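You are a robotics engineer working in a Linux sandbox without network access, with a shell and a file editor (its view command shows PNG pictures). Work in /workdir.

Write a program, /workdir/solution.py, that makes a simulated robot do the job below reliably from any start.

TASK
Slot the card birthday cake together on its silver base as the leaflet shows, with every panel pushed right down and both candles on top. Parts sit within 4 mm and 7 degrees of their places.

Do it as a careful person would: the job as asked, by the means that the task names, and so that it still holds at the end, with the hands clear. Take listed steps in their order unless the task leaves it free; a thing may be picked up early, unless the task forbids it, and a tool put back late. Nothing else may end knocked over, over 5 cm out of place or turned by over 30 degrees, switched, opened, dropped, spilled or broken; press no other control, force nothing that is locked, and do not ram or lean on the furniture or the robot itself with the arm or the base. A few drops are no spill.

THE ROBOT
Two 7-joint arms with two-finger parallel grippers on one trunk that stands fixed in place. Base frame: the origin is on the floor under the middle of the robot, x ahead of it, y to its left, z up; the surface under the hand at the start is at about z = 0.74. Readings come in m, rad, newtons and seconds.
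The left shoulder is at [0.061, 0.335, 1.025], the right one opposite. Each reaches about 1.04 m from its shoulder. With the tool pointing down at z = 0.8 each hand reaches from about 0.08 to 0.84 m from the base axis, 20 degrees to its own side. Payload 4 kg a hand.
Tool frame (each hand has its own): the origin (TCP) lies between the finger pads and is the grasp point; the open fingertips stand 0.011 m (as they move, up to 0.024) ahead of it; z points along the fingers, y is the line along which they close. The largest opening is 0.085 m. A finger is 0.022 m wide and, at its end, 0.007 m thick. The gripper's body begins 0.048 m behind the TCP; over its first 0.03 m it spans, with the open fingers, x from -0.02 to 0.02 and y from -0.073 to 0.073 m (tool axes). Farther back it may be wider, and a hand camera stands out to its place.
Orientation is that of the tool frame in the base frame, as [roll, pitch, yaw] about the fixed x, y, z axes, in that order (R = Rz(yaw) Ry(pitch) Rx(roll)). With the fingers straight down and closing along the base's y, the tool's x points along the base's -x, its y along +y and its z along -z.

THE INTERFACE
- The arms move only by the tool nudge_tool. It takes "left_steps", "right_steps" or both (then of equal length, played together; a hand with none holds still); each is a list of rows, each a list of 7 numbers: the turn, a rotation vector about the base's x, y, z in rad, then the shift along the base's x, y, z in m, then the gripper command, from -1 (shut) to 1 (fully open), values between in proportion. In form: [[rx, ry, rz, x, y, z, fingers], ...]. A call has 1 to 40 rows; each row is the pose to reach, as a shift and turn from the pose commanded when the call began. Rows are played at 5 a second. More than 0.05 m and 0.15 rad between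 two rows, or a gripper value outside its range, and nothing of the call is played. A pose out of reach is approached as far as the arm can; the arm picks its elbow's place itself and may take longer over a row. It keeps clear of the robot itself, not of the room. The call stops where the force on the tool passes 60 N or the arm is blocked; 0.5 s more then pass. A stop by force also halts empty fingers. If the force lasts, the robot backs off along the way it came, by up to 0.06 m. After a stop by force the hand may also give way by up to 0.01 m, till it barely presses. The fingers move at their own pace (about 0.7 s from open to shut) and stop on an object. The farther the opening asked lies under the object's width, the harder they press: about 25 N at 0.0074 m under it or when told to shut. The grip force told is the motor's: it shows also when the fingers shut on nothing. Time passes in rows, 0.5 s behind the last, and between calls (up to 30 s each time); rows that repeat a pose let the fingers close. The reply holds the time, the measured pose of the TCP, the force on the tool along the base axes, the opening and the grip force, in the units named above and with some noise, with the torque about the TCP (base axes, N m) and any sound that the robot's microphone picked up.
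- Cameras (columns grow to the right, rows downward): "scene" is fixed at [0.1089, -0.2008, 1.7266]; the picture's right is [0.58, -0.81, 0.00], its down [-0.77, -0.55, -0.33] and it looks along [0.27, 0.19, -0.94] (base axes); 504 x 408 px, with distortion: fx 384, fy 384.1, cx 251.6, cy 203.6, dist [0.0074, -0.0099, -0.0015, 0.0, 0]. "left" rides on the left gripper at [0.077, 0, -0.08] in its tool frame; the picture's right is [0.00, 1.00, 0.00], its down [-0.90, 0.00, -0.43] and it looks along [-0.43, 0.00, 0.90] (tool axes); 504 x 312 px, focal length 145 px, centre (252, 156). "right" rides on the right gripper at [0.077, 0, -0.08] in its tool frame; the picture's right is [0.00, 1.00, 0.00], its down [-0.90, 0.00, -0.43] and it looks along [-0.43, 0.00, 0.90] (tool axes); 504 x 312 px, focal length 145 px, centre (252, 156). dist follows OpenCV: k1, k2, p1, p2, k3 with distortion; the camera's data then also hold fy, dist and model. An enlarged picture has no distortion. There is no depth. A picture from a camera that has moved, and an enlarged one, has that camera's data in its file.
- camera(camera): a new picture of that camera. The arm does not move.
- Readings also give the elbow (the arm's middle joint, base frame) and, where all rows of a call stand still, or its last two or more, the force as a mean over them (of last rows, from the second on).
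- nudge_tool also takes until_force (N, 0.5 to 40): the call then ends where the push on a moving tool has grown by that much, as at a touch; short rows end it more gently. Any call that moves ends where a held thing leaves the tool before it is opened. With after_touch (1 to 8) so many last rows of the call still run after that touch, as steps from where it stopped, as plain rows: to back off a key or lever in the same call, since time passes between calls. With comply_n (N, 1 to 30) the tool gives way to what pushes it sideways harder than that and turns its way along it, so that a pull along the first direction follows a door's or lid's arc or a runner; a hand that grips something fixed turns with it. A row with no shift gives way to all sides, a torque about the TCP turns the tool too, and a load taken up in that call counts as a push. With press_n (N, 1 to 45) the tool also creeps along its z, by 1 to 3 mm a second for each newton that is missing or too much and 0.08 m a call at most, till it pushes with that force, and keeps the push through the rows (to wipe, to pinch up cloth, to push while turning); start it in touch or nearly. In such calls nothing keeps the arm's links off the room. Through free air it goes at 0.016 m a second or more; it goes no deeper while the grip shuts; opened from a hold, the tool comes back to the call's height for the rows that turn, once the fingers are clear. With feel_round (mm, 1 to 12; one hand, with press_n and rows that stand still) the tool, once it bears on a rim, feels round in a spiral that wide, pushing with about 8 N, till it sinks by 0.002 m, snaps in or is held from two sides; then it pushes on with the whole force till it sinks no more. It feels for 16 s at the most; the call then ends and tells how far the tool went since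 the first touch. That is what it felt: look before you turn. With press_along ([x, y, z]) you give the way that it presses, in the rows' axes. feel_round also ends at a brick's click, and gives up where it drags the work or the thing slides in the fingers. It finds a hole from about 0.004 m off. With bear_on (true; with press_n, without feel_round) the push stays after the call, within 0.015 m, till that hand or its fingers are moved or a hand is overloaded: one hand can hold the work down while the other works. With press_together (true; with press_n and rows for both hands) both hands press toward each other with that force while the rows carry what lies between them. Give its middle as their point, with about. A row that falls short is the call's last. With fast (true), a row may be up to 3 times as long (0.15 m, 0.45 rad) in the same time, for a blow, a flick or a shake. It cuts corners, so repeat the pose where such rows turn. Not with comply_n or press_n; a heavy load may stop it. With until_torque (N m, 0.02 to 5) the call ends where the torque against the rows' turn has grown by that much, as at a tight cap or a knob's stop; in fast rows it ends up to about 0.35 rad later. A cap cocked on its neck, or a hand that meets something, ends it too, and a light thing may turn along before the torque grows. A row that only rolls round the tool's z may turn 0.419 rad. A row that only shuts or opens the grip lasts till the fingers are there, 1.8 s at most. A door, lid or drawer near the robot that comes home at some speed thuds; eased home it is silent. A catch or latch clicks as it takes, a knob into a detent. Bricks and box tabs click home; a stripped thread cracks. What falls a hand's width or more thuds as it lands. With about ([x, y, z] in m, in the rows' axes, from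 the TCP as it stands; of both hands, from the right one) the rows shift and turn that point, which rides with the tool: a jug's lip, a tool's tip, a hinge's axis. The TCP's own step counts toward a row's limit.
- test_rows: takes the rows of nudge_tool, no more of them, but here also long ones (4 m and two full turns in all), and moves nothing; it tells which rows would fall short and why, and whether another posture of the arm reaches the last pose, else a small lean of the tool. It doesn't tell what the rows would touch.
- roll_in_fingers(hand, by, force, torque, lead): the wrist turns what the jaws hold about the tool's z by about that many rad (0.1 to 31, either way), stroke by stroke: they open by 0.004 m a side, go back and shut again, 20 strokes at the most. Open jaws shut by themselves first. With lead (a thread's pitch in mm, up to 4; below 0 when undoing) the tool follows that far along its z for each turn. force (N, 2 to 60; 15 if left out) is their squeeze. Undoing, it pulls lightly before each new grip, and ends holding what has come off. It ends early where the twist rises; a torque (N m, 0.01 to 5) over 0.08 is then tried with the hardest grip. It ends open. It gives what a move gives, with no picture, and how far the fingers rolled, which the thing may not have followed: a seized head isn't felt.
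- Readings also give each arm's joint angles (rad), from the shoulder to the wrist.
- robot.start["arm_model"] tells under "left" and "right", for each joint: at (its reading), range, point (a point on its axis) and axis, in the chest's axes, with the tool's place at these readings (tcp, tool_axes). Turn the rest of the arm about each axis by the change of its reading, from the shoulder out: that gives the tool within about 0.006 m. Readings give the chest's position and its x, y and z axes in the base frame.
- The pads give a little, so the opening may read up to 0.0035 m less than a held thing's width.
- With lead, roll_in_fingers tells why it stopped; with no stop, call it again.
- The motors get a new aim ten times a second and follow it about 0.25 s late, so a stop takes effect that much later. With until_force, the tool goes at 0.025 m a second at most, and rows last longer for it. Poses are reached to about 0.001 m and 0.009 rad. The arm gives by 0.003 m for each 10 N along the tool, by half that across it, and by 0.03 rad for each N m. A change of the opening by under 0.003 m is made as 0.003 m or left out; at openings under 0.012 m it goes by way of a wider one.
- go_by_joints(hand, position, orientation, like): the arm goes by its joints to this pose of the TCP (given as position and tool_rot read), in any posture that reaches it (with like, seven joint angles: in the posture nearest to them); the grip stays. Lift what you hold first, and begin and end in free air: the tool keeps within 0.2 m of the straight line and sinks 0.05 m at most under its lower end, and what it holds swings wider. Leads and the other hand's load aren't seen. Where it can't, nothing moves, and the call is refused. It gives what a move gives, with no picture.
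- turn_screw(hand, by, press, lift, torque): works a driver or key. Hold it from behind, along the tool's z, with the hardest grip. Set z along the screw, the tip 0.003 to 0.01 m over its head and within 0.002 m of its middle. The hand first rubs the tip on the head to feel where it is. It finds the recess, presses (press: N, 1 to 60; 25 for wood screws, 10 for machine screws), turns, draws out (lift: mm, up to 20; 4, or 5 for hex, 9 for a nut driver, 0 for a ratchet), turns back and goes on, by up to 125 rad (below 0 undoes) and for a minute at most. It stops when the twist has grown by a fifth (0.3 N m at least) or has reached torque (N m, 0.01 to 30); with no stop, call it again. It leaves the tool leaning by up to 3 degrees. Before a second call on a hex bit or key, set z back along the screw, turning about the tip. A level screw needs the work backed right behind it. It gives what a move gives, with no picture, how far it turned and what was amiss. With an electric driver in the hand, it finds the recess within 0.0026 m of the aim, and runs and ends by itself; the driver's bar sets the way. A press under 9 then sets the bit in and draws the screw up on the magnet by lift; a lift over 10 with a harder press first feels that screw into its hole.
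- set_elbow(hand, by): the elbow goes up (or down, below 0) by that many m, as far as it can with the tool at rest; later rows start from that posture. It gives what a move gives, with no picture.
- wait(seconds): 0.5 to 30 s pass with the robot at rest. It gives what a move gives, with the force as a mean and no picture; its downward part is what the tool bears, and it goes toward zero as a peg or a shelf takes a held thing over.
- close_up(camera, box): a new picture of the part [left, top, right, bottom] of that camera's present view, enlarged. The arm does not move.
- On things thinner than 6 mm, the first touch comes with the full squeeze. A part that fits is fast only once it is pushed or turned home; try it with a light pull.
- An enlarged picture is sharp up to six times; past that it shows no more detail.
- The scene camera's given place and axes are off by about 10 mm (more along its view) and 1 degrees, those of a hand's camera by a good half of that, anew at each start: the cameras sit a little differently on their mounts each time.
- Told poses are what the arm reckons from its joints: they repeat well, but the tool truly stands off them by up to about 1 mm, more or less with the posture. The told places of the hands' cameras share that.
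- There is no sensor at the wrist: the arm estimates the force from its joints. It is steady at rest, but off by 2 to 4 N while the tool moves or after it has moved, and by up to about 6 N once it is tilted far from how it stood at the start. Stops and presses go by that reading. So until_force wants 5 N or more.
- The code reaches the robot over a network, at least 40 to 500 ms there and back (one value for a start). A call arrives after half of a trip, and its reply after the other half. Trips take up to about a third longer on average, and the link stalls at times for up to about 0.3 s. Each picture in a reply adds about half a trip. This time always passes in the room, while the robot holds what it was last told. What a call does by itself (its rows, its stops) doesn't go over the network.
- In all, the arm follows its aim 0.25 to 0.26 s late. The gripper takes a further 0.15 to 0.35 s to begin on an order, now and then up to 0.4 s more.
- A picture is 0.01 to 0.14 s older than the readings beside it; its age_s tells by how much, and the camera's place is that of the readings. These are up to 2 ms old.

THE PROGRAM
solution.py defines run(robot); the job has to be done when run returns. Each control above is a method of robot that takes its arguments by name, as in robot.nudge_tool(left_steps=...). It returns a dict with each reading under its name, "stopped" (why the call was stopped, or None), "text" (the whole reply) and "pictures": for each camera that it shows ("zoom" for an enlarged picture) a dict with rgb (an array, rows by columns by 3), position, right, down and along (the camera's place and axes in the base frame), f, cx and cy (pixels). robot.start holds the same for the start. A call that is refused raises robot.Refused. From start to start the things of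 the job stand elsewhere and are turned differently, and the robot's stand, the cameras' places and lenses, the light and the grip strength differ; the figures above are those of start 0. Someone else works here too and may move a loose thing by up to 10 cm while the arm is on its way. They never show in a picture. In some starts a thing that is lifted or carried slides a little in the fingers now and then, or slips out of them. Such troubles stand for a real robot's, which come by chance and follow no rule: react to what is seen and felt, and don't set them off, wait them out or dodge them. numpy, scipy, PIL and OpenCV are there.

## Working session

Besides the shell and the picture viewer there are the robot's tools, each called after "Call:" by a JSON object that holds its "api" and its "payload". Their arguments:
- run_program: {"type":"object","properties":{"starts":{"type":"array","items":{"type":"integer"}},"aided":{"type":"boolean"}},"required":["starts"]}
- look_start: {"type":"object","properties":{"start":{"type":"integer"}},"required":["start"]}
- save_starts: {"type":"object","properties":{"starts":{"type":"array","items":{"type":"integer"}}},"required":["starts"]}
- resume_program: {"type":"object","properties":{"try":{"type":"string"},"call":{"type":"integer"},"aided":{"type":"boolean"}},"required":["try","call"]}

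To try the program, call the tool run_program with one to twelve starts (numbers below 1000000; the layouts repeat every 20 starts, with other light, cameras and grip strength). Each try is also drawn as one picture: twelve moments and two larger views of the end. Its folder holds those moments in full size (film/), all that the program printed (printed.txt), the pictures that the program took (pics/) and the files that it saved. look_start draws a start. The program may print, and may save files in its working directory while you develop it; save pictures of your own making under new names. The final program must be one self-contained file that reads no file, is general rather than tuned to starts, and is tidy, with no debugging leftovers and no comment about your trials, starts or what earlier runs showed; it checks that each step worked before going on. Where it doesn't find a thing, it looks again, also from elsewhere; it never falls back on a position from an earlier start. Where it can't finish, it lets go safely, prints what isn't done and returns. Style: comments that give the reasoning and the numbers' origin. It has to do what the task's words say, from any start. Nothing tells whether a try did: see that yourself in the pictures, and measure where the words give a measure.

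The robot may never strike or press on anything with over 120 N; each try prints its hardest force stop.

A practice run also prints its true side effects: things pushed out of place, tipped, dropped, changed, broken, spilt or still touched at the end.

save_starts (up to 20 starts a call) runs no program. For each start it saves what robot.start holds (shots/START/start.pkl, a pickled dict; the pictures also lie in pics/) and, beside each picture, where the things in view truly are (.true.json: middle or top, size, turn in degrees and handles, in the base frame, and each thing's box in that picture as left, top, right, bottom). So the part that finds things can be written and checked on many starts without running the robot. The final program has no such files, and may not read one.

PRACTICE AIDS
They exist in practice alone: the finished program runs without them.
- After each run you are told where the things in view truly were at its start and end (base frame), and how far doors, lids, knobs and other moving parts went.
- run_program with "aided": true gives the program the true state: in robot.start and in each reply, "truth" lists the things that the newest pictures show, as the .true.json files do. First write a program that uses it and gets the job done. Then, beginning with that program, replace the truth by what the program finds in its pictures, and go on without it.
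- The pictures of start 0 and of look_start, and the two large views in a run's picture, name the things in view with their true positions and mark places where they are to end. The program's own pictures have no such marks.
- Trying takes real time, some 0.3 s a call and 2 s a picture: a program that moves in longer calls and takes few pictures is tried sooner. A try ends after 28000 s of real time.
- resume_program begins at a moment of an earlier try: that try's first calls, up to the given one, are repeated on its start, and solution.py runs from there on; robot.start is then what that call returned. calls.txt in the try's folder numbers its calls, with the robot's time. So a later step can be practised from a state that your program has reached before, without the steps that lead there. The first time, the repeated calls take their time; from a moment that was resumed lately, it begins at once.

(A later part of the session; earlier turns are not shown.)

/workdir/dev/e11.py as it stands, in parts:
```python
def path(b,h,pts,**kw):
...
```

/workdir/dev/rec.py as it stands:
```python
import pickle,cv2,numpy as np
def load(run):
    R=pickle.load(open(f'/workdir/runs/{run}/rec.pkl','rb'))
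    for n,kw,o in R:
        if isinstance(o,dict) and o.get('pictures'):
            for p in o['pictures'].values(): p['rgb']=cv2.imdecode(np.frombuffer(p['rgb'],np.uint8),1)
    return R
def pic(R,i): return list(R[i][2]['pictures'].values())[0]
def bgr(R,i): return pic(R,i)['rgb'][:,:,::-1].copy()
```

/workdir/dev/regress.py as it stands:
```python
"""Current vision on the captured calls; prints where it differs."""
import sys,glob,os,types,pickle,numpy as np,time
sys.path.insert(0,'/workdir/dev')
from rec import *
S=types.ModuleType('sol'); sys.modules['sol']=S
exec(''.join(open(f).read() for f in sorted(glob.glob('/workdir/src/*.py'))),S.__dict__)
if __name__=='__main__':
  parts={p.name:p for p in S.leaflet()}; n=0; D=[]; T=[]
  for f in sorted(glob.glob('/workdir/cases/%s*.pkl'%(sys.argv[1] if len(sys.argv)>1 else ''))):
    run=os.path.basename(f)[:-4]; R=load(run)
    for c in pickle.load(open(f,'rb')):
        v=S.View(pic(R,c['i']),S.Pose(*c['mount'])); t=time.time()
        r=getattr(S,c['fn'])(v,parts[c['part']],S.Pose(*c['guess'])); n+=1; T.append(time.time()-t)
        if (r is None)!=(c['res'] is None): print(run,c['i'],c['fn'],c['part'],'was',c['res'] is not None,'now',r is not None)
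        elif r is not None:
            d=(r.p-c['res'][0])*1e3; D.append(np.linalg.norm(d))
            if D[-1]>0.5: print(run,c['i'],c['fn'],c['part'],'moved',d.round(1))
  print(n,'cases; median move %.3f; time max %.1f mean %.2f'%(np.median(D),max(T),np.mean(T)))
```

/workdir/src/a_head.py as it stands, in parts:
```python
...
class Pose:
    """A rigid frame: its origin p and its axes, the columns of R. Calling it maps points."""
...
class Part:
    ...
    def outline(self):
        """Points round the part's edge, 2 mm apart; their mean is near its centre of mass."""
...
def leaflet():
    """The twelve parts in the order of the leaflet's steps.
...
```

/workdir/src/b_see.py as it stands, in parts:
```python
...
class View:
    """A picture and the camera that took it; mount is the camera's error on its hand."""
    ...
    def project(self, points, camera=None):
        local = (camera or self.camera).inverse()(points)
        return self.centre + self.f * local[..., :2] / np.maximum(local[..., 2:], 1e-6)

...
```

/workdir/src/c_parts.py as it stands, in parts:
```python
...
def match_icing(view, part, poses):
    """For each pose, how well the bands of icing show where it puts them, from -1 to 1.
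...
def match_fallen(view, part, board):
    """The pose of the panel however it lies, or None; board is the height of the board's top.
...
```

Call:
{"api": "run_program", "payload": {"starts": [0,1,2,3,4,5,6,7], "aided": true}}

```text
start 0: the program ran to its end; ended at 111 s after 67 calls; force stops 0; side effects: none; picture: runs/032_start0/film.png
truly, at the start (base frame, m): low pink card panel middle [0.378, 0.255, 0.771], turned -90.0 degrees; medium pink card panel middle [0.547, 0.255, 0.785], turned -90.0 degrees; tall pink card panel middle [0.603, 0.255, 0.798], turned -90.0 degrees; medium pink card panel middle [0.491, 0.255, 0.785], turned -90.0 degrees; low pink card panel middle [0.434, 0.255, 0.771], turned -90.0 degrees; low cream card panel middle [0.434, -0.325, 0.767], turned -90.0 degrees; medium cream card panel middle [0.49, -0.325, 0.781], turned -90.0 degrees; tall cream card panel middle [0.602, -0.325, 0.794], turned -90.0 degrees; medium cream card panel middle [0.546, -0.325, 0.781], turned -90.0 degrees; low cream card panel middle [0.378, -0.325, 0.767], turned -90.0 degrees; card candle middle [0.375, 0.005, 0.777], turned -90.0 degrees; card candle middle [0.375, -0.075, 0.777], turned -90.0 degrees; slotted silver base middle [0.515, -0.035, 0.756], turned -90.0 degrees; blue project board middle [0.49, -0.035, 0.751], turned -90.0 degrees
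truly, at the end (base frame, m): low pink card panel middle [0.378, 0.255, 0.771], turned -90.0 degrees; medium pink card panel middle [0.549, 0.164, 0.785], turned -89.0 degrees; tall pink card panel middle [0.603, 0.255, 0.798], turned -90.0 degrees; medium pink card panel middle [0.491, 0.255, 0.785], turned -90.0 degrees; low pink card panel middle [0.434, 0.255, 0.771], turned -90.0 degrees; low cream card panel middle [0.434, -0.325, 0.767], turned -90.0 degrees; medium cream card panel middle [0.49, -0.325, 0.781], turned -90.0 degrees; tall cream card panel middle [0.602, -0.325, 0.794], turned -90.0 degrees; medium cream card panel middle [0.508, -0.206, 0.751], turned -39.0 degrees; low cream card panel middle [0.378, -0.325, 0.767], turned -90.0 degrees; card candle middle [0.375, 0.005, 0.777], turned -90.0 degrees; card candle middle [0.375, -0.075, 0.777], turned -90.0 degrees; slotted silver base middle [0.515, -0.035, 0.756], turned -90.0 degrees; blue project board middle [0.49, -0.035, 0.751], turned -90.0 degrees; birthday cake leaflet middle [0.793, -0.01, 0.873], turned -95.0 degrees

start 1: the program ran to its end; ended at 114 s after 67 calls; force stops 0; side effects: none; picture: runs/032_start1/film.png
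truly, at the start (base frame, m): low pink card panel middle [0.328, 0.305, 0.771], turned -90.0 degrees; medium pink card panel middle [0.497, 0.305, 0.785], turned -90.0 degrees; tall pink card panel middle [0.553, 0.305, 0.798], turned -90.0 degrees; medium pink card panel middle [0.441, 0.305, 0.785], turned -90.0 degrees; low pink card panel middle [0.384, 0.305, 0.771], turned -90.0 degrees; low cream card panel middle [0.384, -0.275, 0.767], turned -90.0 degrees; medium cream card panel middle [0.44, -0.275, 0.781], turned -90.0 degrees; tall cream card panel middle [0.552, -0.275, 0.794], turned -90.0 degrees; medium cream card panel middle [0.496, -0.275, 0.781], turned -90.0 degrees; low cream card panel middle [0.328, -0.275, 0.767], turned -90.0 degrees; card candle middle [0.325, 0.055, 0.777], turned -90.0 degrees; card candle middle [0.325, -0.025, 0.777], turned -90.0 degrees; slotted silver base middle [0.465, 0.015, 0.756], turned -90.0 degrees; blue project board middle [0.44, 0.015, 0.751], turned -90.0 degrees; birthday cake leaflet middle [0.76, 0.061, 0.873], turned -88.0 degrees
truly, at the end (base frame, m): low pink card panel middle [0.328, 0.305, 0.771], turned -90.0 degrees; medium pink card panel middle [0.497, 0.305, 0.785], turned -90.0 degrees; tall pink card panel middle [0.553, 0.305, 0.798], turned -90.0 degrees; medium pink card panel middle [0.441, 0.305, 0.785], turned -90.0 degrees; low pink card panel middle [0.464, 0.18, 0.751], turned -90.0 degrees; low cream card panel middle [0.384, -0.275, 0.767], turned -90.0 degrees; medium cream card panel middle [0.44, -0.275, 0.781], turned -90.0 degrees; tall cream card panel middle [0.552, -0.275, 0.794], turned -90.0 degrees; medium cream card panel middle [0.472, -0.005, 0.763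], turned -8.0 degrees; low cream card panel middle [0.328, -0.275, 0.767], turned -90.0 degrees; card candle middle [0.325, 0.055, 0.777], turned -90.0 degrees; card candle middle [0.325, -0.025, 0.777], turned -90.0 degrees; slotted silver base middle [0.465, 0.015, 0.756], turned -90.0 degrees; blue project board middle [0.44, 0.015, 0.751], turned -90.0 degrees; birthday cake leaflet middle [0.76, 0.061, 0.873], turned -88.0 degrees

start 2: the program ran to its end; ended at 127 s after 67 calls; force stops 0; side effects: none; picture: runs/032_start2/film.png
truly, at the start (base frame, m): low pink card panel middle [0.328, 0.305, 0.771], turned -90.0 degrees; medium pink card panel middle [0.497, 0.305, 0.785], turned -90.0 degrees; tall pink card panel middle [0.553, 0.305, 0.798], turned -90.0 degrees; medium pink card panel middle [0.441, 0.305, 0.785], turned -90.0 degrees; low pink card panel middle [0.384, 0.305, 0.771], turned -90.0 degrees; low cream card panel middle [0.384, -0.275, 0.767], turned -90.0 degrees; medium cream card panel middle [0.44, -0.275, 0.781], turned -90.0 degrees; tall cream card panel middle [0.552, -0.275, 0.794], turned -90.0 degrees; medium cream card panel middle [0.496, -0.275, 0.781], turned -90.0 degrees; low cream card panel middle [0.328, -0.275, 0.767], turned -90.0 degrees; card candle middle [0.325, 0.055, 0.777], turned -90.0 degrees; card candle middle [0.325, -0.025, 0.777], turned -90.0 degrees; slotted silver base middle [0.465, 0.015, 0.756], turned -90.0 degrees; blue project board middle [0.44, 0.015, 0.751], turned -90.0 degrees; birthday cake leaflet middle [0.751, -0.096, 0.873], turned -83.0 degrees
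truly, at the end (base frame, m): low pink card panel middle [0.328, 0.305, 0.771], turned -90.0 degrees; medium pink card panel middle [0.497, 0.306, 0.785], turned -90.0 degrees; tall pink card panel middle [0.553, 0.305, 0.798], turned -90.0 degrees; medium pink card panel middle [0.441, 0.305, 0.785], turned -90.0 degrees; low pink card panel middle [0.384, 0.305, 0.771], turned -90.0 degrees; low cream card panel middle [0.384, -0.275, 0.767], turned -90.0 degrees; medium cream card panel middle [0.44, -0.275, 0.781], turned -90.0 degrees; tall cream card panel middle [0.599, -0.274, 0.753], turned -90.0 degrees; medium cream card panel middle [0.496, -0.275, 0.781], turned -90.0 degrees; low cream card panel middle [0.328, -0.275, 0.767], turned -90.0 degrees; card candle middle [0.325, 0.055, 0.777], turned -90.0 degrees; card candle middle [0.325, -0.025, 0.777], turned -90.0 degrees; birthday cake leaflet middle [0.751, -0.096, 0.873], turned -83.0 degrees; slotted silver base middle [0.465, 0.015, 0.756], turned -90.0 degrees; blue project board middle [0.44, 0.015, 0.751], turned -90.0 degrees

start 3: the program ran to its end; ended at 119 s after 67 calls; force stops 0; side effects: none; picture: runs/032_start3/film.png
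truly, at the start (base frame, m): low pink card panel middle [0.328, 0.305, 0.771], turned -90.0 degrees; medium pink card panel middle [0.497, 0.305, 0.785], turned -90.0 degrees; tall pink card panel middle [0.553, 0.305, 0.798], turned -90.0 degrees; medium pink card panel middle [0.441, 0.305, 0.785], turned -90.0 degrees; low pink card panel middle [0.384, 0.305, 0.771], turned -90.0 degrees; low cream card panel middle [0.384, -0.275, 0.767], turned -90.0 degrees; medium cream card panel middle [0.44, -0.275, 0.781], turned -90.0 degrees; tall cream card panel middle [0.552, -0.275, 0.794], turned -90.0 degrees; medium cream card panel middle [0.496, -0.275, 0.781], turned -90.0 degrees; low cream card panel middle [0.328, -0.275, 0.767], turned -90.0 degrees; card candle middle [0.325, 0.055, 0.777], turned -90.0 degrees; card candle middle [0.325, -0.025, 0.777], turned -90.0 degrees; slotted silver base middle [0.465, 0.015, 0.756], turned -90.0 degrees; blue project board middle [0.44, 0.015, 0.751], turned -90.0 degrees; birthday cake leaflet middle [0.747, -0.069, 0.873], turned -98.0 degrees
truly, at the end (base frame, m): low pink card panel middle [0.328, 0.305, 0.771], turned -90.0 degrees; medium pink card panel middle [0.478, 0.208, 0.766], turned -84.0 degrees; tall pink card panel middle [0.553, 0.305, 0.798], turned -90.0 degrees; medium pink card panel middle [0.439, 0.305, 0.785], turned -90.0 degrees; low pink card panel middle [0.384, 0.305, 0.771], turned -90.0 degrees; low cream card panel middle [0.384, -0.275, 0.767], turned -90.0 degrees; medium cream card panel middle [0.44, -0.275, 0.781], turned -90.0 degrees; tall cream card panel middle [0.52, -0.274, 0.791], turned -90.0 degrees; medium cream card panel middle [0.495, -0.275, 0.781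], turned -90.0 degrees; low cream card panel middle [0.328, -0.275, 0.767], turned -90.0 degrees; card candle middle [0.325, 0.055, 0.777], turned -90.0 degrees; card candle middle [0.325, -0.025, 0.777], turned -90.0 degrees; birthday cake leaflet middle [0.747, -0.069, 0.873], turned -98.0 degrees; slotted silver base middle [0.465, 0.015, 0.756], turned -90.0 degrees; blue project board middle [0.44, 0.015, 0.751], turned -90.0 degrees

start 4: the program ran to its end; ended at 121 s after 69 calls; force stops 0; side effects: none; picture: runs/032_start4/film.png
truly, at the start (base frame, m): low pink card panel middle [0.278, 0.355, 0.771], turned -90.0 degrees; medium pink card panel middle [0.447, 0.355, 0.785], turned -90.0 degrees; tall pink card panel middle [0.503, 0.355, 0.798], turned -90.0 degrees; medium pink card panel middle [0.391, 0.355, 0.785], turned -90.0 degrees; low pink card panel middle [0.334, 0.355, 0.771], turned -90.0 degrees; low cream card panel middle [0.334, -0.225, 0.767], turned -90.0 degrees; medium cream card panel middle [0.39, -0.225, 0.781], turned -90.0 degrees; tall cream card panel middle [0.502, -0.225, 0.794], turned -90.0 degrees; medium cream card panel middle [0.446, -0.225, 0.781], turned -90.0 degrees; low cream card panel middle [0.278, -0.225, 0.767], turned -90.0 degrees; card candle middle [0.275, 0.105, 0.777], turned -90.0 degrees; card candle middle [0.275, 0.025, 0.777], turned -90.0 degrees; birthday cake leaflet middle [0.684, 0.133, 0.873], turned -90.0 degrees; slotted silver base middle [0.415, 0.065, 0.756], turned -90.0 degrees; blue project board middle [0.39, 0.065, 0.751], turned -90.0 degrees
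truly, at the end (base frame, m): low pink card panel middle [0.278, 0.355, 0.771], turned -90.0 degrees; medium pink card panel middle [0.447, 0.355, 0.785], turned -90.0 degrees; tall pink card panel middle [0.369, 0.086, 0.763], turned -90.0 degrees; medium pink card panel middle [0.391, 0.355, 0.785], turned -90.0 degrees; low pink card panel middle [0.334, 0.355, 0.771], turned -90.0 degrees; low cream card panel middle [0.407, -0.019, 0.763], turned -7.0 degrees; medium cream card panel middle [0.39, -0.225, 0.781], turned -90.0 degrees; tall cream card panel middle [0.502, -0.225, 0.794], turned -90.0 degrees; medium cream card panel middle [0.446, -0.225, 0.781], turned -90.0 degrees; low cream card panel middle [0.278, -0.225, 0.767], turned -90.0 degrees; card candle middle [0.275, 0.105, 0.777], turned -90.0 degrees; card candle middle [0.275, 0.025, 0.777], turned -90.0 degrees; slotted silver base middle [0.415, 0.065, 0.756], turned -90.0 degrees; blue project board middle [0.39, 0.065, 0.751], turned -90.0 degrees; birthday cake leaflet middle [0.684, 0.133, 0.873], turned -90.0 degrees

start 5: the program ran to its end; ended at 126 s after 67 calls; force stops 0; side effects: none; picture: runs/032_start5/film.png
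truly, at the start (base frame, m): low pink card panel middle [0.278, 0.255, 0.771], turned -90.0 degrees; medium pink card panel middle [0.447, 0.255, 0.785], turned -90.0 degrees; tall pink card panel middle [0.503, 0.255, 0.798], turned -90.0 degrees; medium pink card panel middle [0.391, 0.255, 0.785], turned -90.0 degrees; low pink card panel middle [0.334, 0.255, 0.771], turned -90.0 degrees; low cream card panel middle [0.334, -0.325, 0.767], turned -90.0 degrees; medium cream card panel middle [0.39, -0.325, 0.781], turned -90.0 degrees; tall cream card panel middle [0.502, -0.325, 0.794], turned -90.0 degrees; medium cream card panel middle [0.446, -0.325, 0.781], turned -90.0 degrees; low cream card panel middle [0.278, -0.325, 0.767], turned -90.0 degrees; card candle middle [0.275, 0.005, 0.777], turned -90.0 degrees; card candle middle [0.275, -0.075, 0.777], turned -90.0 degrees; birthday cake leaflet middle [0.688, 0.094, 0.873], turned -94.0 degrees; slotted silver base middle [0.415, -0.035, 0.756], turned -90.0 degrees; blue project board middle [0.39, -0.035, 0.751], turned -90.0 degrees
truly, at the end (base frame, m): low pink card panel middle [0.278, 0.255, 0.771], turned -90.0 degrees; medium pink card panel middle [0.447, 0.255, 0.785], turned -90.0 degrees; tall pink card panel middle [0.503, 0.255, 0.798], turned -90.0 degrees; medium pink card panel middle [0.391, 0.255, 0.785], turned -90.0 degrees; low pink card panel middle [0.434, 0.081, 0.758], turned -91.0 degrees; low cream card panel middle [0.334, -0.325, 0.767], turned -90.0 degrees; medium cream card panel middle [0.39, -0.325, 0.781], turned -90.0 degrees; tall cream card panel middle [0.502, -0.325, 0.794], turned -90.0 degrees; medium cream card panel middle [0.47, -0.324, 0.763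], turned -90.0 degrees; low cream card panel middle [0.278, -0.325, 0.767], turned -90.0 degrees; card candle middle [0.275, 0.005, 0.777], turned -90.0 degrees; card candle middle [0.275, -0.075, 0.777], turned -90.0 degrees; birthday cake leaflet middle [0.688, 0.094, 0.873], turned -94.0 degrees; slotted silver base middle [0.415, -0.035, 0.756], turned -90.0 degrees; blue project board middle [0.39, -0.035, 0.751], turned -90.0 degrees

start 6: the program ran to its end; ended at 113 s after 67 calls; force stops 0; side effects: none; picture: runs/032_start6/film.png
truly, at the start (base frame, m): low pink card panel middle [0.328, 0.255, 0.771], turned -90.0 degrees; medium pink card panel middle [0.497, 0.255, 0.785], turned -90.0 degrees; tall pink card panel middle [0.553, 0.255, 0.798], turned -90.0 degrees; medium pink card panel middle [0.441, 0.255, 0.785], turned -90.0 degrees; low pink card panel middle [0.384, 0.255, 0.771], turned -90.0 degrees; low cream card panel middle [0.384, -0.325, 0.767], turned -90.0 degrees; medium cream card panel middle [0.44, -0.325, 0.781], turned -90.0 degrees; tall cream card panel middle [0.552, -0.325, 0.794], turned -90.0 degrees; medium cream card panel middle [0.496, -0.325, 0.781], turned -90.0 degrees; low cream card panel middle [0.328, -0.325, 0.767], turned -90.0 degrees; card candle middle [0.325, 0.005, 0.777], turned -90.0 degrees; card candle middle [0.325, -0.075, 0.777], turned -90.0 degrees; slotted silver base middle [0.465, -0.035, 0.756], turned -90.0 degrees; blue project board middle [0.44, -0.035, 0.751], turned -90.0 degrees; birthday cake leaflet middle [0.732, -0.032, 0.873], turned -87.0 degrees
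truly, at the end (base frame, m): low pink card panel middle [0.328, 0.255, 0.771], turned -90.0 degrees; medium pink card panel middle [0.523, 0.253, 0.782], turned -90.0 degrees; tall pink card panel middle [0.554, 0.255, 0.798], turned -90.0 degrees; medium pink card panel middle [0.441, 0.255, 0.785], turned -90.0 degrees; low pink card panel middle [0.384, 0.255, 0.771], turned -90.0 degrees; low cream card panel middle [0.433, -0.124, 0.758], turned -25.0 degrees; medium cream card panel middle [0.44, -0.325, 0.781], turned -90.0 degrees; tall cream card panel middle [0.552, -0.325, 0.794], turned -90.0 degrees; medium cream card panel middle [0.496, -0.325, 0.781], turned -90.0 degrees; low cream card panel middle [0.328, -0.325, 0.767], turned -90.0 degrees; card candle middle [0.325, 0.005, 0.777], turned -90.0 degrees; card candle middle [0.325, -0.075, 0.777], turned -90.0 degrees; slotted silver base middle [0.465, -0.035, 0.756], turned -90.0 degrees; blue project board middle [0.44, -0.035, 0.751], turned -90.0 degrees; birthday cake leaflet middle [0.732, -0.032, 0.873], turned -87.0 degrees

start 7: the program ran to its end; ended at 114 s after 67 calls; force stops 0; side effects: none; picture: runs/032_start7/film.png
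truly, at the start (base frame, m): low pink card panel middle [0.428, 0.305, 0.771], turned -90.0 degrees; medium pink card panel middle [0.597, 0.305, 0.785], turned -90.0 degrees; tall pink card panel middle [0.653, 0.305, 0.798], turned -90.0 degrees; medium pink card panel middle [0.541, 0.305, 0.785], turned -90.0 degrees; low pink card panel middle [0.484, 0.305, 0.771], turned -90.0 degrees; low cream card panel middle [0.484, -0.275, 0.767], turned -90.0 degrees; medium cream card panel middle [0.54, -0.275, 0.781], turned -90.0 degrees; tall cream card panel middle [0.652, -0.275, 0.794], turned -90.0 degrees; medium cream card panel middle [0.596, -0.275, 0.781], turned -90.0 degrees; low cream card panel middle [0.428, -0.275, 0.767], turned -90.0 degrees; card candle middle [0.425, 0.055, 0.777], turned -90.0 degrees; card candle middle [0.425, -0.025, 0.777], turned -90.0 degrees; slotted silver base middle [0.565, 0.015, 0.756], turned -90.0 degrees; blue project board middle [0.54, 0.015, 0.751], turned -90.0 degrees; birthday cake leaflet middle [0.851, -0.047, 0.873], turned -95.0 degrees
truly, at the end (base frame, m): low pink card panel middle [0.428, 0.305, 0.771], turned -90.0 degrees; medium pink card panel middle [0.597, 0.305, 0.785], turned -90.0 degrees; tall pink card panel middle [0.653, 0.305, 0.798], turned -90.0 degrees; medium pink card panel middle [0.541, 0.305, 0.785], turned -90.0 degrees; low pink card panel middle [0.484, 0.306, 0.771], turned -90.0 degrees; low cream card panel middle [0.557, -0.077, 0.759], turned -7.0 degrees; medium cream card panel middle [0.54, -0.275, 0.781], turned -90.0 degrees; tall cream card panel middle [0.652, -0.275, 0.794], turned -90.0 degrees; medium cream card panel middle [0.596, -0.275, 0.781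], turned -90.0 degrees; low cream card panel middle [0.428, -0.275, 0.767], turned -90.0 degrees; card candle middle [0.425, 0.055, 0.777], turned -90.0 degrees; card candle middle [0.425, -0.025, 0.777], turned -90.0 degrees; slotted silver base middle [0.565, 0.015, 0.756], turned -90.0 degrees; blue project board middle [0.54, 0.015, 0.751], turned -90.0 degrees; birthday cake leaflet middle [0.851, -0.047, 0.873], turned -95.0 degrees
```

```bash
cd /workdir && for s in 0 1 2 3 4 5 6 7; do echo == $s; grep -E "FELL|FORCED" runs/032_start$s/log.txt; done
cat > dev/t12.py <<'EOF'
import sys; sys.path.insert(0,'/workdir/dev')
from regress import *
import cv2
parts={p.name:p for p in S.leaflet()}; ims=[]
for d in sorted(glob.glob('/workdir/runs/%s_start*'%sys.argv[1])):
    run=os.path.basename(d); R=load(run)
    for c in pickle.load(open(d+'/fell.pkl','rb')):
        p=parts[c['part']]; t=c['t']; row=[]
        for i in c['idx']:
            v=S.View(pic(R,i),S.Pose(*c['mount'])); t0=time.time()
            r=S.match_fallen(v,p,c['base'][2]-.012); im=bgr(R,i)
            s='None'
            if r:
                for u in v.project(r(p.outline())): cv2.circle(im,tuple(np.round(u).astype(int)),1,(0,255,0),-1)
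                s='err %s tilt %.0f (%s) icing %.2f'%(np.round((r(S.Z*(p.height-p.tab)/2)-t['centre'])*1e3,1),np.degrees(np.arccos(r.R[2,2])),t['tilt'],S.match_icing(v,p,[r])[0])
            print(run,p.name,i,s,'%.1fs'%(time.time()-t0)); row.append(im)
        ims.append(np.hstack(row))
for k in range(0,len(ims),4): cv2.imwrite('/workdir/view/f%d.png'%(k//4),np.vstack(ims[k:k+4]))
EOF
python dev/t12.py 032
```

```text
== 0
  61.4 FORCED DROP #34 row 5 of 12 at [546.0, 89.0, 951.0]
  72.7 FELL medium pink panel holder [30.0, 289.0, -3.0] stop [30.0, 124.0, 190.0] at [33.0, 199.0, 24.0] -89.0 4 [0.75, 0.821]
  96.8 FORCED DROP #56 row 9 of 16 at [513.0, -132.0, 940.0]
 105.4 FELL medium cream panel holder [31.0, -291.0, -12.0] stop [-3.0, -97.0, 179.0] at [-8.0, -171.0, -10.0] -39.0 90 [0.75, 0.752]
== 1
  62.8 FORCED DROP #34 row 5 of 12 at [463.0, 140.0, 924.0]
  74.3 FELL low pink panel holder [-81.0, 289.0, -3.0] stop [-2.0, 123.0, 163.0] at [-1.0, 164.0, -11.0] -90.0 90 [0.75, 0.752]
 100.7 FORCED DROP #56 row 12 of 16 at [449.0, -14.0, 941.0]
 108.7 FELL medium cream panel holder [31.0, -290.0, -12.0] stop [-16.0, -30.0, 179.0] at [7.0, -21.0, 1.0] -8.0 90 [0.762, 0.764]
== 2
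  70.8 FORCED DROP #34 row 1 of 12 at [497.0, 305.0, 952.0]
  81.8 FELL medium pink panel holder [31.0, 290.0, -3.0] stop [31.0, 290.0, 190.0] at [31.0, 291.0, 23.0] -90.0 2 [0.75, 0.821]
 108.8 FORCED DROP #56 row 1 of 16 at [553.0, -261.0, 968.0]
 119.8 FELL tall cream panel holder [87.0, -290.0, -12.0] stop [87.0, -275.0, 205.0] at [133.0, -289.0, -9.0] -90.0 106 [0.74, 0.766]
== 3
  66.5 FORCED DROP #34 row 4 of 12 at [496.0, 180.0, 953.0]
  77.8 FELL medium pink panel holder [32.0, 290.0, -3.0] stop [31.0, 165.0, 190.0] at [13.0, 194.0, 2.0] -84.0 73 [0.747, 0.784]
 103.7 FORCED DROP #56 row 3 of 16 at [533.0, -211.0, 968.0]
 113.7 FELL tall cream panel holder [87.0, -290.0, -12.0] stop [68.0, -225.0, 205.0] at [55.0, -288.0, 28.0] -90.0 48 [0.761, 0.821]
== 4
  63.5 FORCED DROP #34 row 9 of 12 at [414.0, 65.0, 978.0]
  75.7 FELL tall pink panel holder [88.0, 289.0, -3.0] stop [0.0, -0.0, 216.0] at [-44.0, 21.0, 1.0] -90.0 90 [0.762, 0.764]
 107.2 FORCED DROP #58 row 12 of 16 at [399.0, 7.0, 913.0]
 115.2 FELL low cream panel holder [-80.0, -290.0, -12.0] stop [-15.0, -58.0, 151.0] at [-7.0, -84.0, 1.0] -7.0 90 [0.762, 0.764]
== 5
  68.9 FORCED DROP #34 row 7 of 12 at [453.0, 7.0, 925.0]
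  82.1 FELL low pink panel holder [-80.0, 290.0, -3.0] stop [38.0, 41.0, 162.0] at [20.0, 117.0, -4.0] -91.0 90 [0.75, 0.767]
 109.2 FORCED DROP #56 row 1 of 16 at [446.0, -311.0, 942.0]
 120.4 FELL medium cream panel holder [31.0, -290.0, -12.0] stop [32.0, -275.0, 179.0] at [56.0, -288.0, 1.0] -90.0 90 [0.762, 0.764]
== 6
  61.6 FORCED DROP #34 row 3 of 12 at [478.0, 174.0, 952.0]
  72.3 FELL medium pink panel holder [32.0, 290.0, -3.0] stop [14.0, 207.0, 190.0] at [59.0, 287.0, 20.0] -90.0 54 [0.761, 0.804]
  97.0 FORCED DROP #56 row 7 of 16 at [419.0, -128.0, 914.0]
 106.7 FELL low cream panel holder [-81.0, -290.0, -12.0] stop [-45.0, -94.0, 152.0] at [-31.0, -90.0, -4.0] -25.0 64 [0.75, 0.767]
== 7
  63.2 FORCED DROP #34 row 1 of 12 at [485.0, 304.0, 926.0]
  74.4 FELL low pink panel holder [-80.0, 290.0, -3.0] stop [-80.0, 290.0, 162.0] at [-136.0, 290.0, 8.0] -90.0 0 [0.75, 0.793]
 100.6 FORCED DROP #56 row 12 of 16 at [549.0, -43.0, 914.0]
 109.1 FELL low cream panel holder [-80.0, -290.0, -12.0] stop [-15.0, -58.0, 151.0] at [-7.0, -92.0, -4.0] -7.0 62 [0.75, 0.768]
032_start0 medium pink panel 41 err [-58.   90.3  -2.2] tilt 1 (4) icing 0.80 0.2s
032_start0 medium pink panel 43 None 0.3s
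032_start0 medium pink panel 45 None 0.4s
032_start0 medium cream panel 63 err [ 1.7 -1.1  0.1] tilt 88 (90) icing 0.79 0.1s
032_start0 medium cream panel 65 err [ 1.1 -0.5  0.7] tilt 88 (90) icing 0.82 0.1s
032_start0 medium cream panel 67 None 0.3s
032_start1 low pink panel 41 err [-0.2 -0.5 -0. ] tilt 67 (90) icing 0.70 0.1s
032_start1 low pink panel 43 err [-0.7  0.5  1.9] tilt 82 (90) icing 0.54 0.1s
032_start1 low pink panel 45 err [-0.2 -0.4  0.3] tilt 85 (90) icing 0.55 0.1s
032_start1 medium cream panel 63 err [-0.4  0.6  0.6] tilt 87 (90) icing 0.92 0.1s
032_start1 medium cream panel 65 err [-0.6  0.6  0.1] tilt 89 (90) icing 0.93 0.1s
032_start1 medium cream panel 67 err [-0.5  0.4  0.9] tilt 87 (90) icing 0.92 0.1s
032_start2 medium pink panel 41 None 0.3s
032_start2 medium pink panel 43 err [52.7  4.3  4.9] tilt 1 (2) icing 0.78 0.1s
032_start2 medium pink panel 45 None 0.3s
032_start2 tall cream panel 63 err [ 0.5 -0.5  0.2] tilt 106 (106) icing 0.83 0.1s
032_start2 tall cream panel 65 err [ 0.7 -0.5  0.6] tilt 105 (106) icing 0.82 0.1s
032_start2 tall cream panel 67 err [ 0.6 -0.5  0.5] tilt 105 (106) icing 0.80 0.1s
032_start3 medium pink panel 41 err [ 0.5 -0.5  0.5] tilt 73 (73) icing 0.69 0.1s
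032_start3 medium pink panel 43 err [ 0.3 -0.5  0.9] tilt 71 (73) icing 0.75 0.1s
032_start3 medium pink panel 45 err [ 0.9 -0.5  1.3] tilt 71 (73) icing 0.75 0.1s
032_start3 tall cream panel 63 err [ 0.8 -0.9  0.7] tilt 48 (48) icing 0.87 0.1s
032_start3 tall cream panel 65 err [ 0.8 -1.1  0.8] tilt 48 (48) icing 0.88 0.1s
032_start3 tall cream panel 67 err [ 0.8 -1.   1. ] tilt 48 (48) icing 0.86 0.1s
032_start4 tall pink panel 41 err [-1.8 -0.6  0.9] tilt 89 (90) icing 0.68 0.1s
032_start4 tall pink panel 43 err [-2.2 -1.   0.5] tilt 89 (90) icing 0.65 0.1s
032_start4 tall pink panel 45 err [-1.4 -0.6  0.9] tilt 89 (90) icing 0.65 0.1s
032_start4 low cream panel 65 None 0.2s
032_start4 low cream panel 67 None 0.3s
032_start4 low cream panel 69 None 0.3s
032_start5 low pink panel 41 None 0.2s
032_start5 low pink panel 43 err [-0.1 -1.4 -1. ] tilt 66 (90) icing 0.63 0.1s
032_start5 low pink panel 45 None 0.3s
032_start5 medium cream panel 63 err [-0.7 -0.9  1.2] tilt 88 (90) icing 0.86 0.1s
032_start5 medium cream panel 65 err [-0.7 -1.2  0.5] tilt 88 (90) icing 0.87 0.1s
032_start5 medium cream panel 67 err [-0.8 -0.8  1.3] tilt 88 (90) icing 0.85 0.1s
032_start6 medium pink panel 41 None 0.4s
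032_start6 medium pink panel 43 None 0.5s
032_start6 medium pink panel 45 err [-1.6  1.2  1.9] tilt 53 (54) icing 0.55 0.2s
032_start6 low cream panel 63 err [-1.2 -0.1  0.4] tilt 115 (64) icing 0.84 0.1s
032_start6 low cream panel 65 err [-0.9  0.5  2.4] tilt 64 (64) icing 0.85 0.1s
032_start6 low cream panel 67 err [-1.1  0.   0.3] tilt 89 (64) icing 0.84 0.1s
032_start7 low pink panel 41 None 0.3s
032_start7 low pink panel 43 None 0.0s
032_start7 low pink panel 45 None 0.2s
032_start7 low cream panel 63 err [-0.1 -0.5  0.2] tilt 116 (62) icing 0.76 0.1s
032_start7 low cream panel 65 err [ 0.2 -0.5  1.7] tilt 60 (62) icing 0.77 0.1s
032_start7 low cream panel 67 err [-0.5 -0.4  1.2] tilt 80 (62) icing 0.66 0.1s
```

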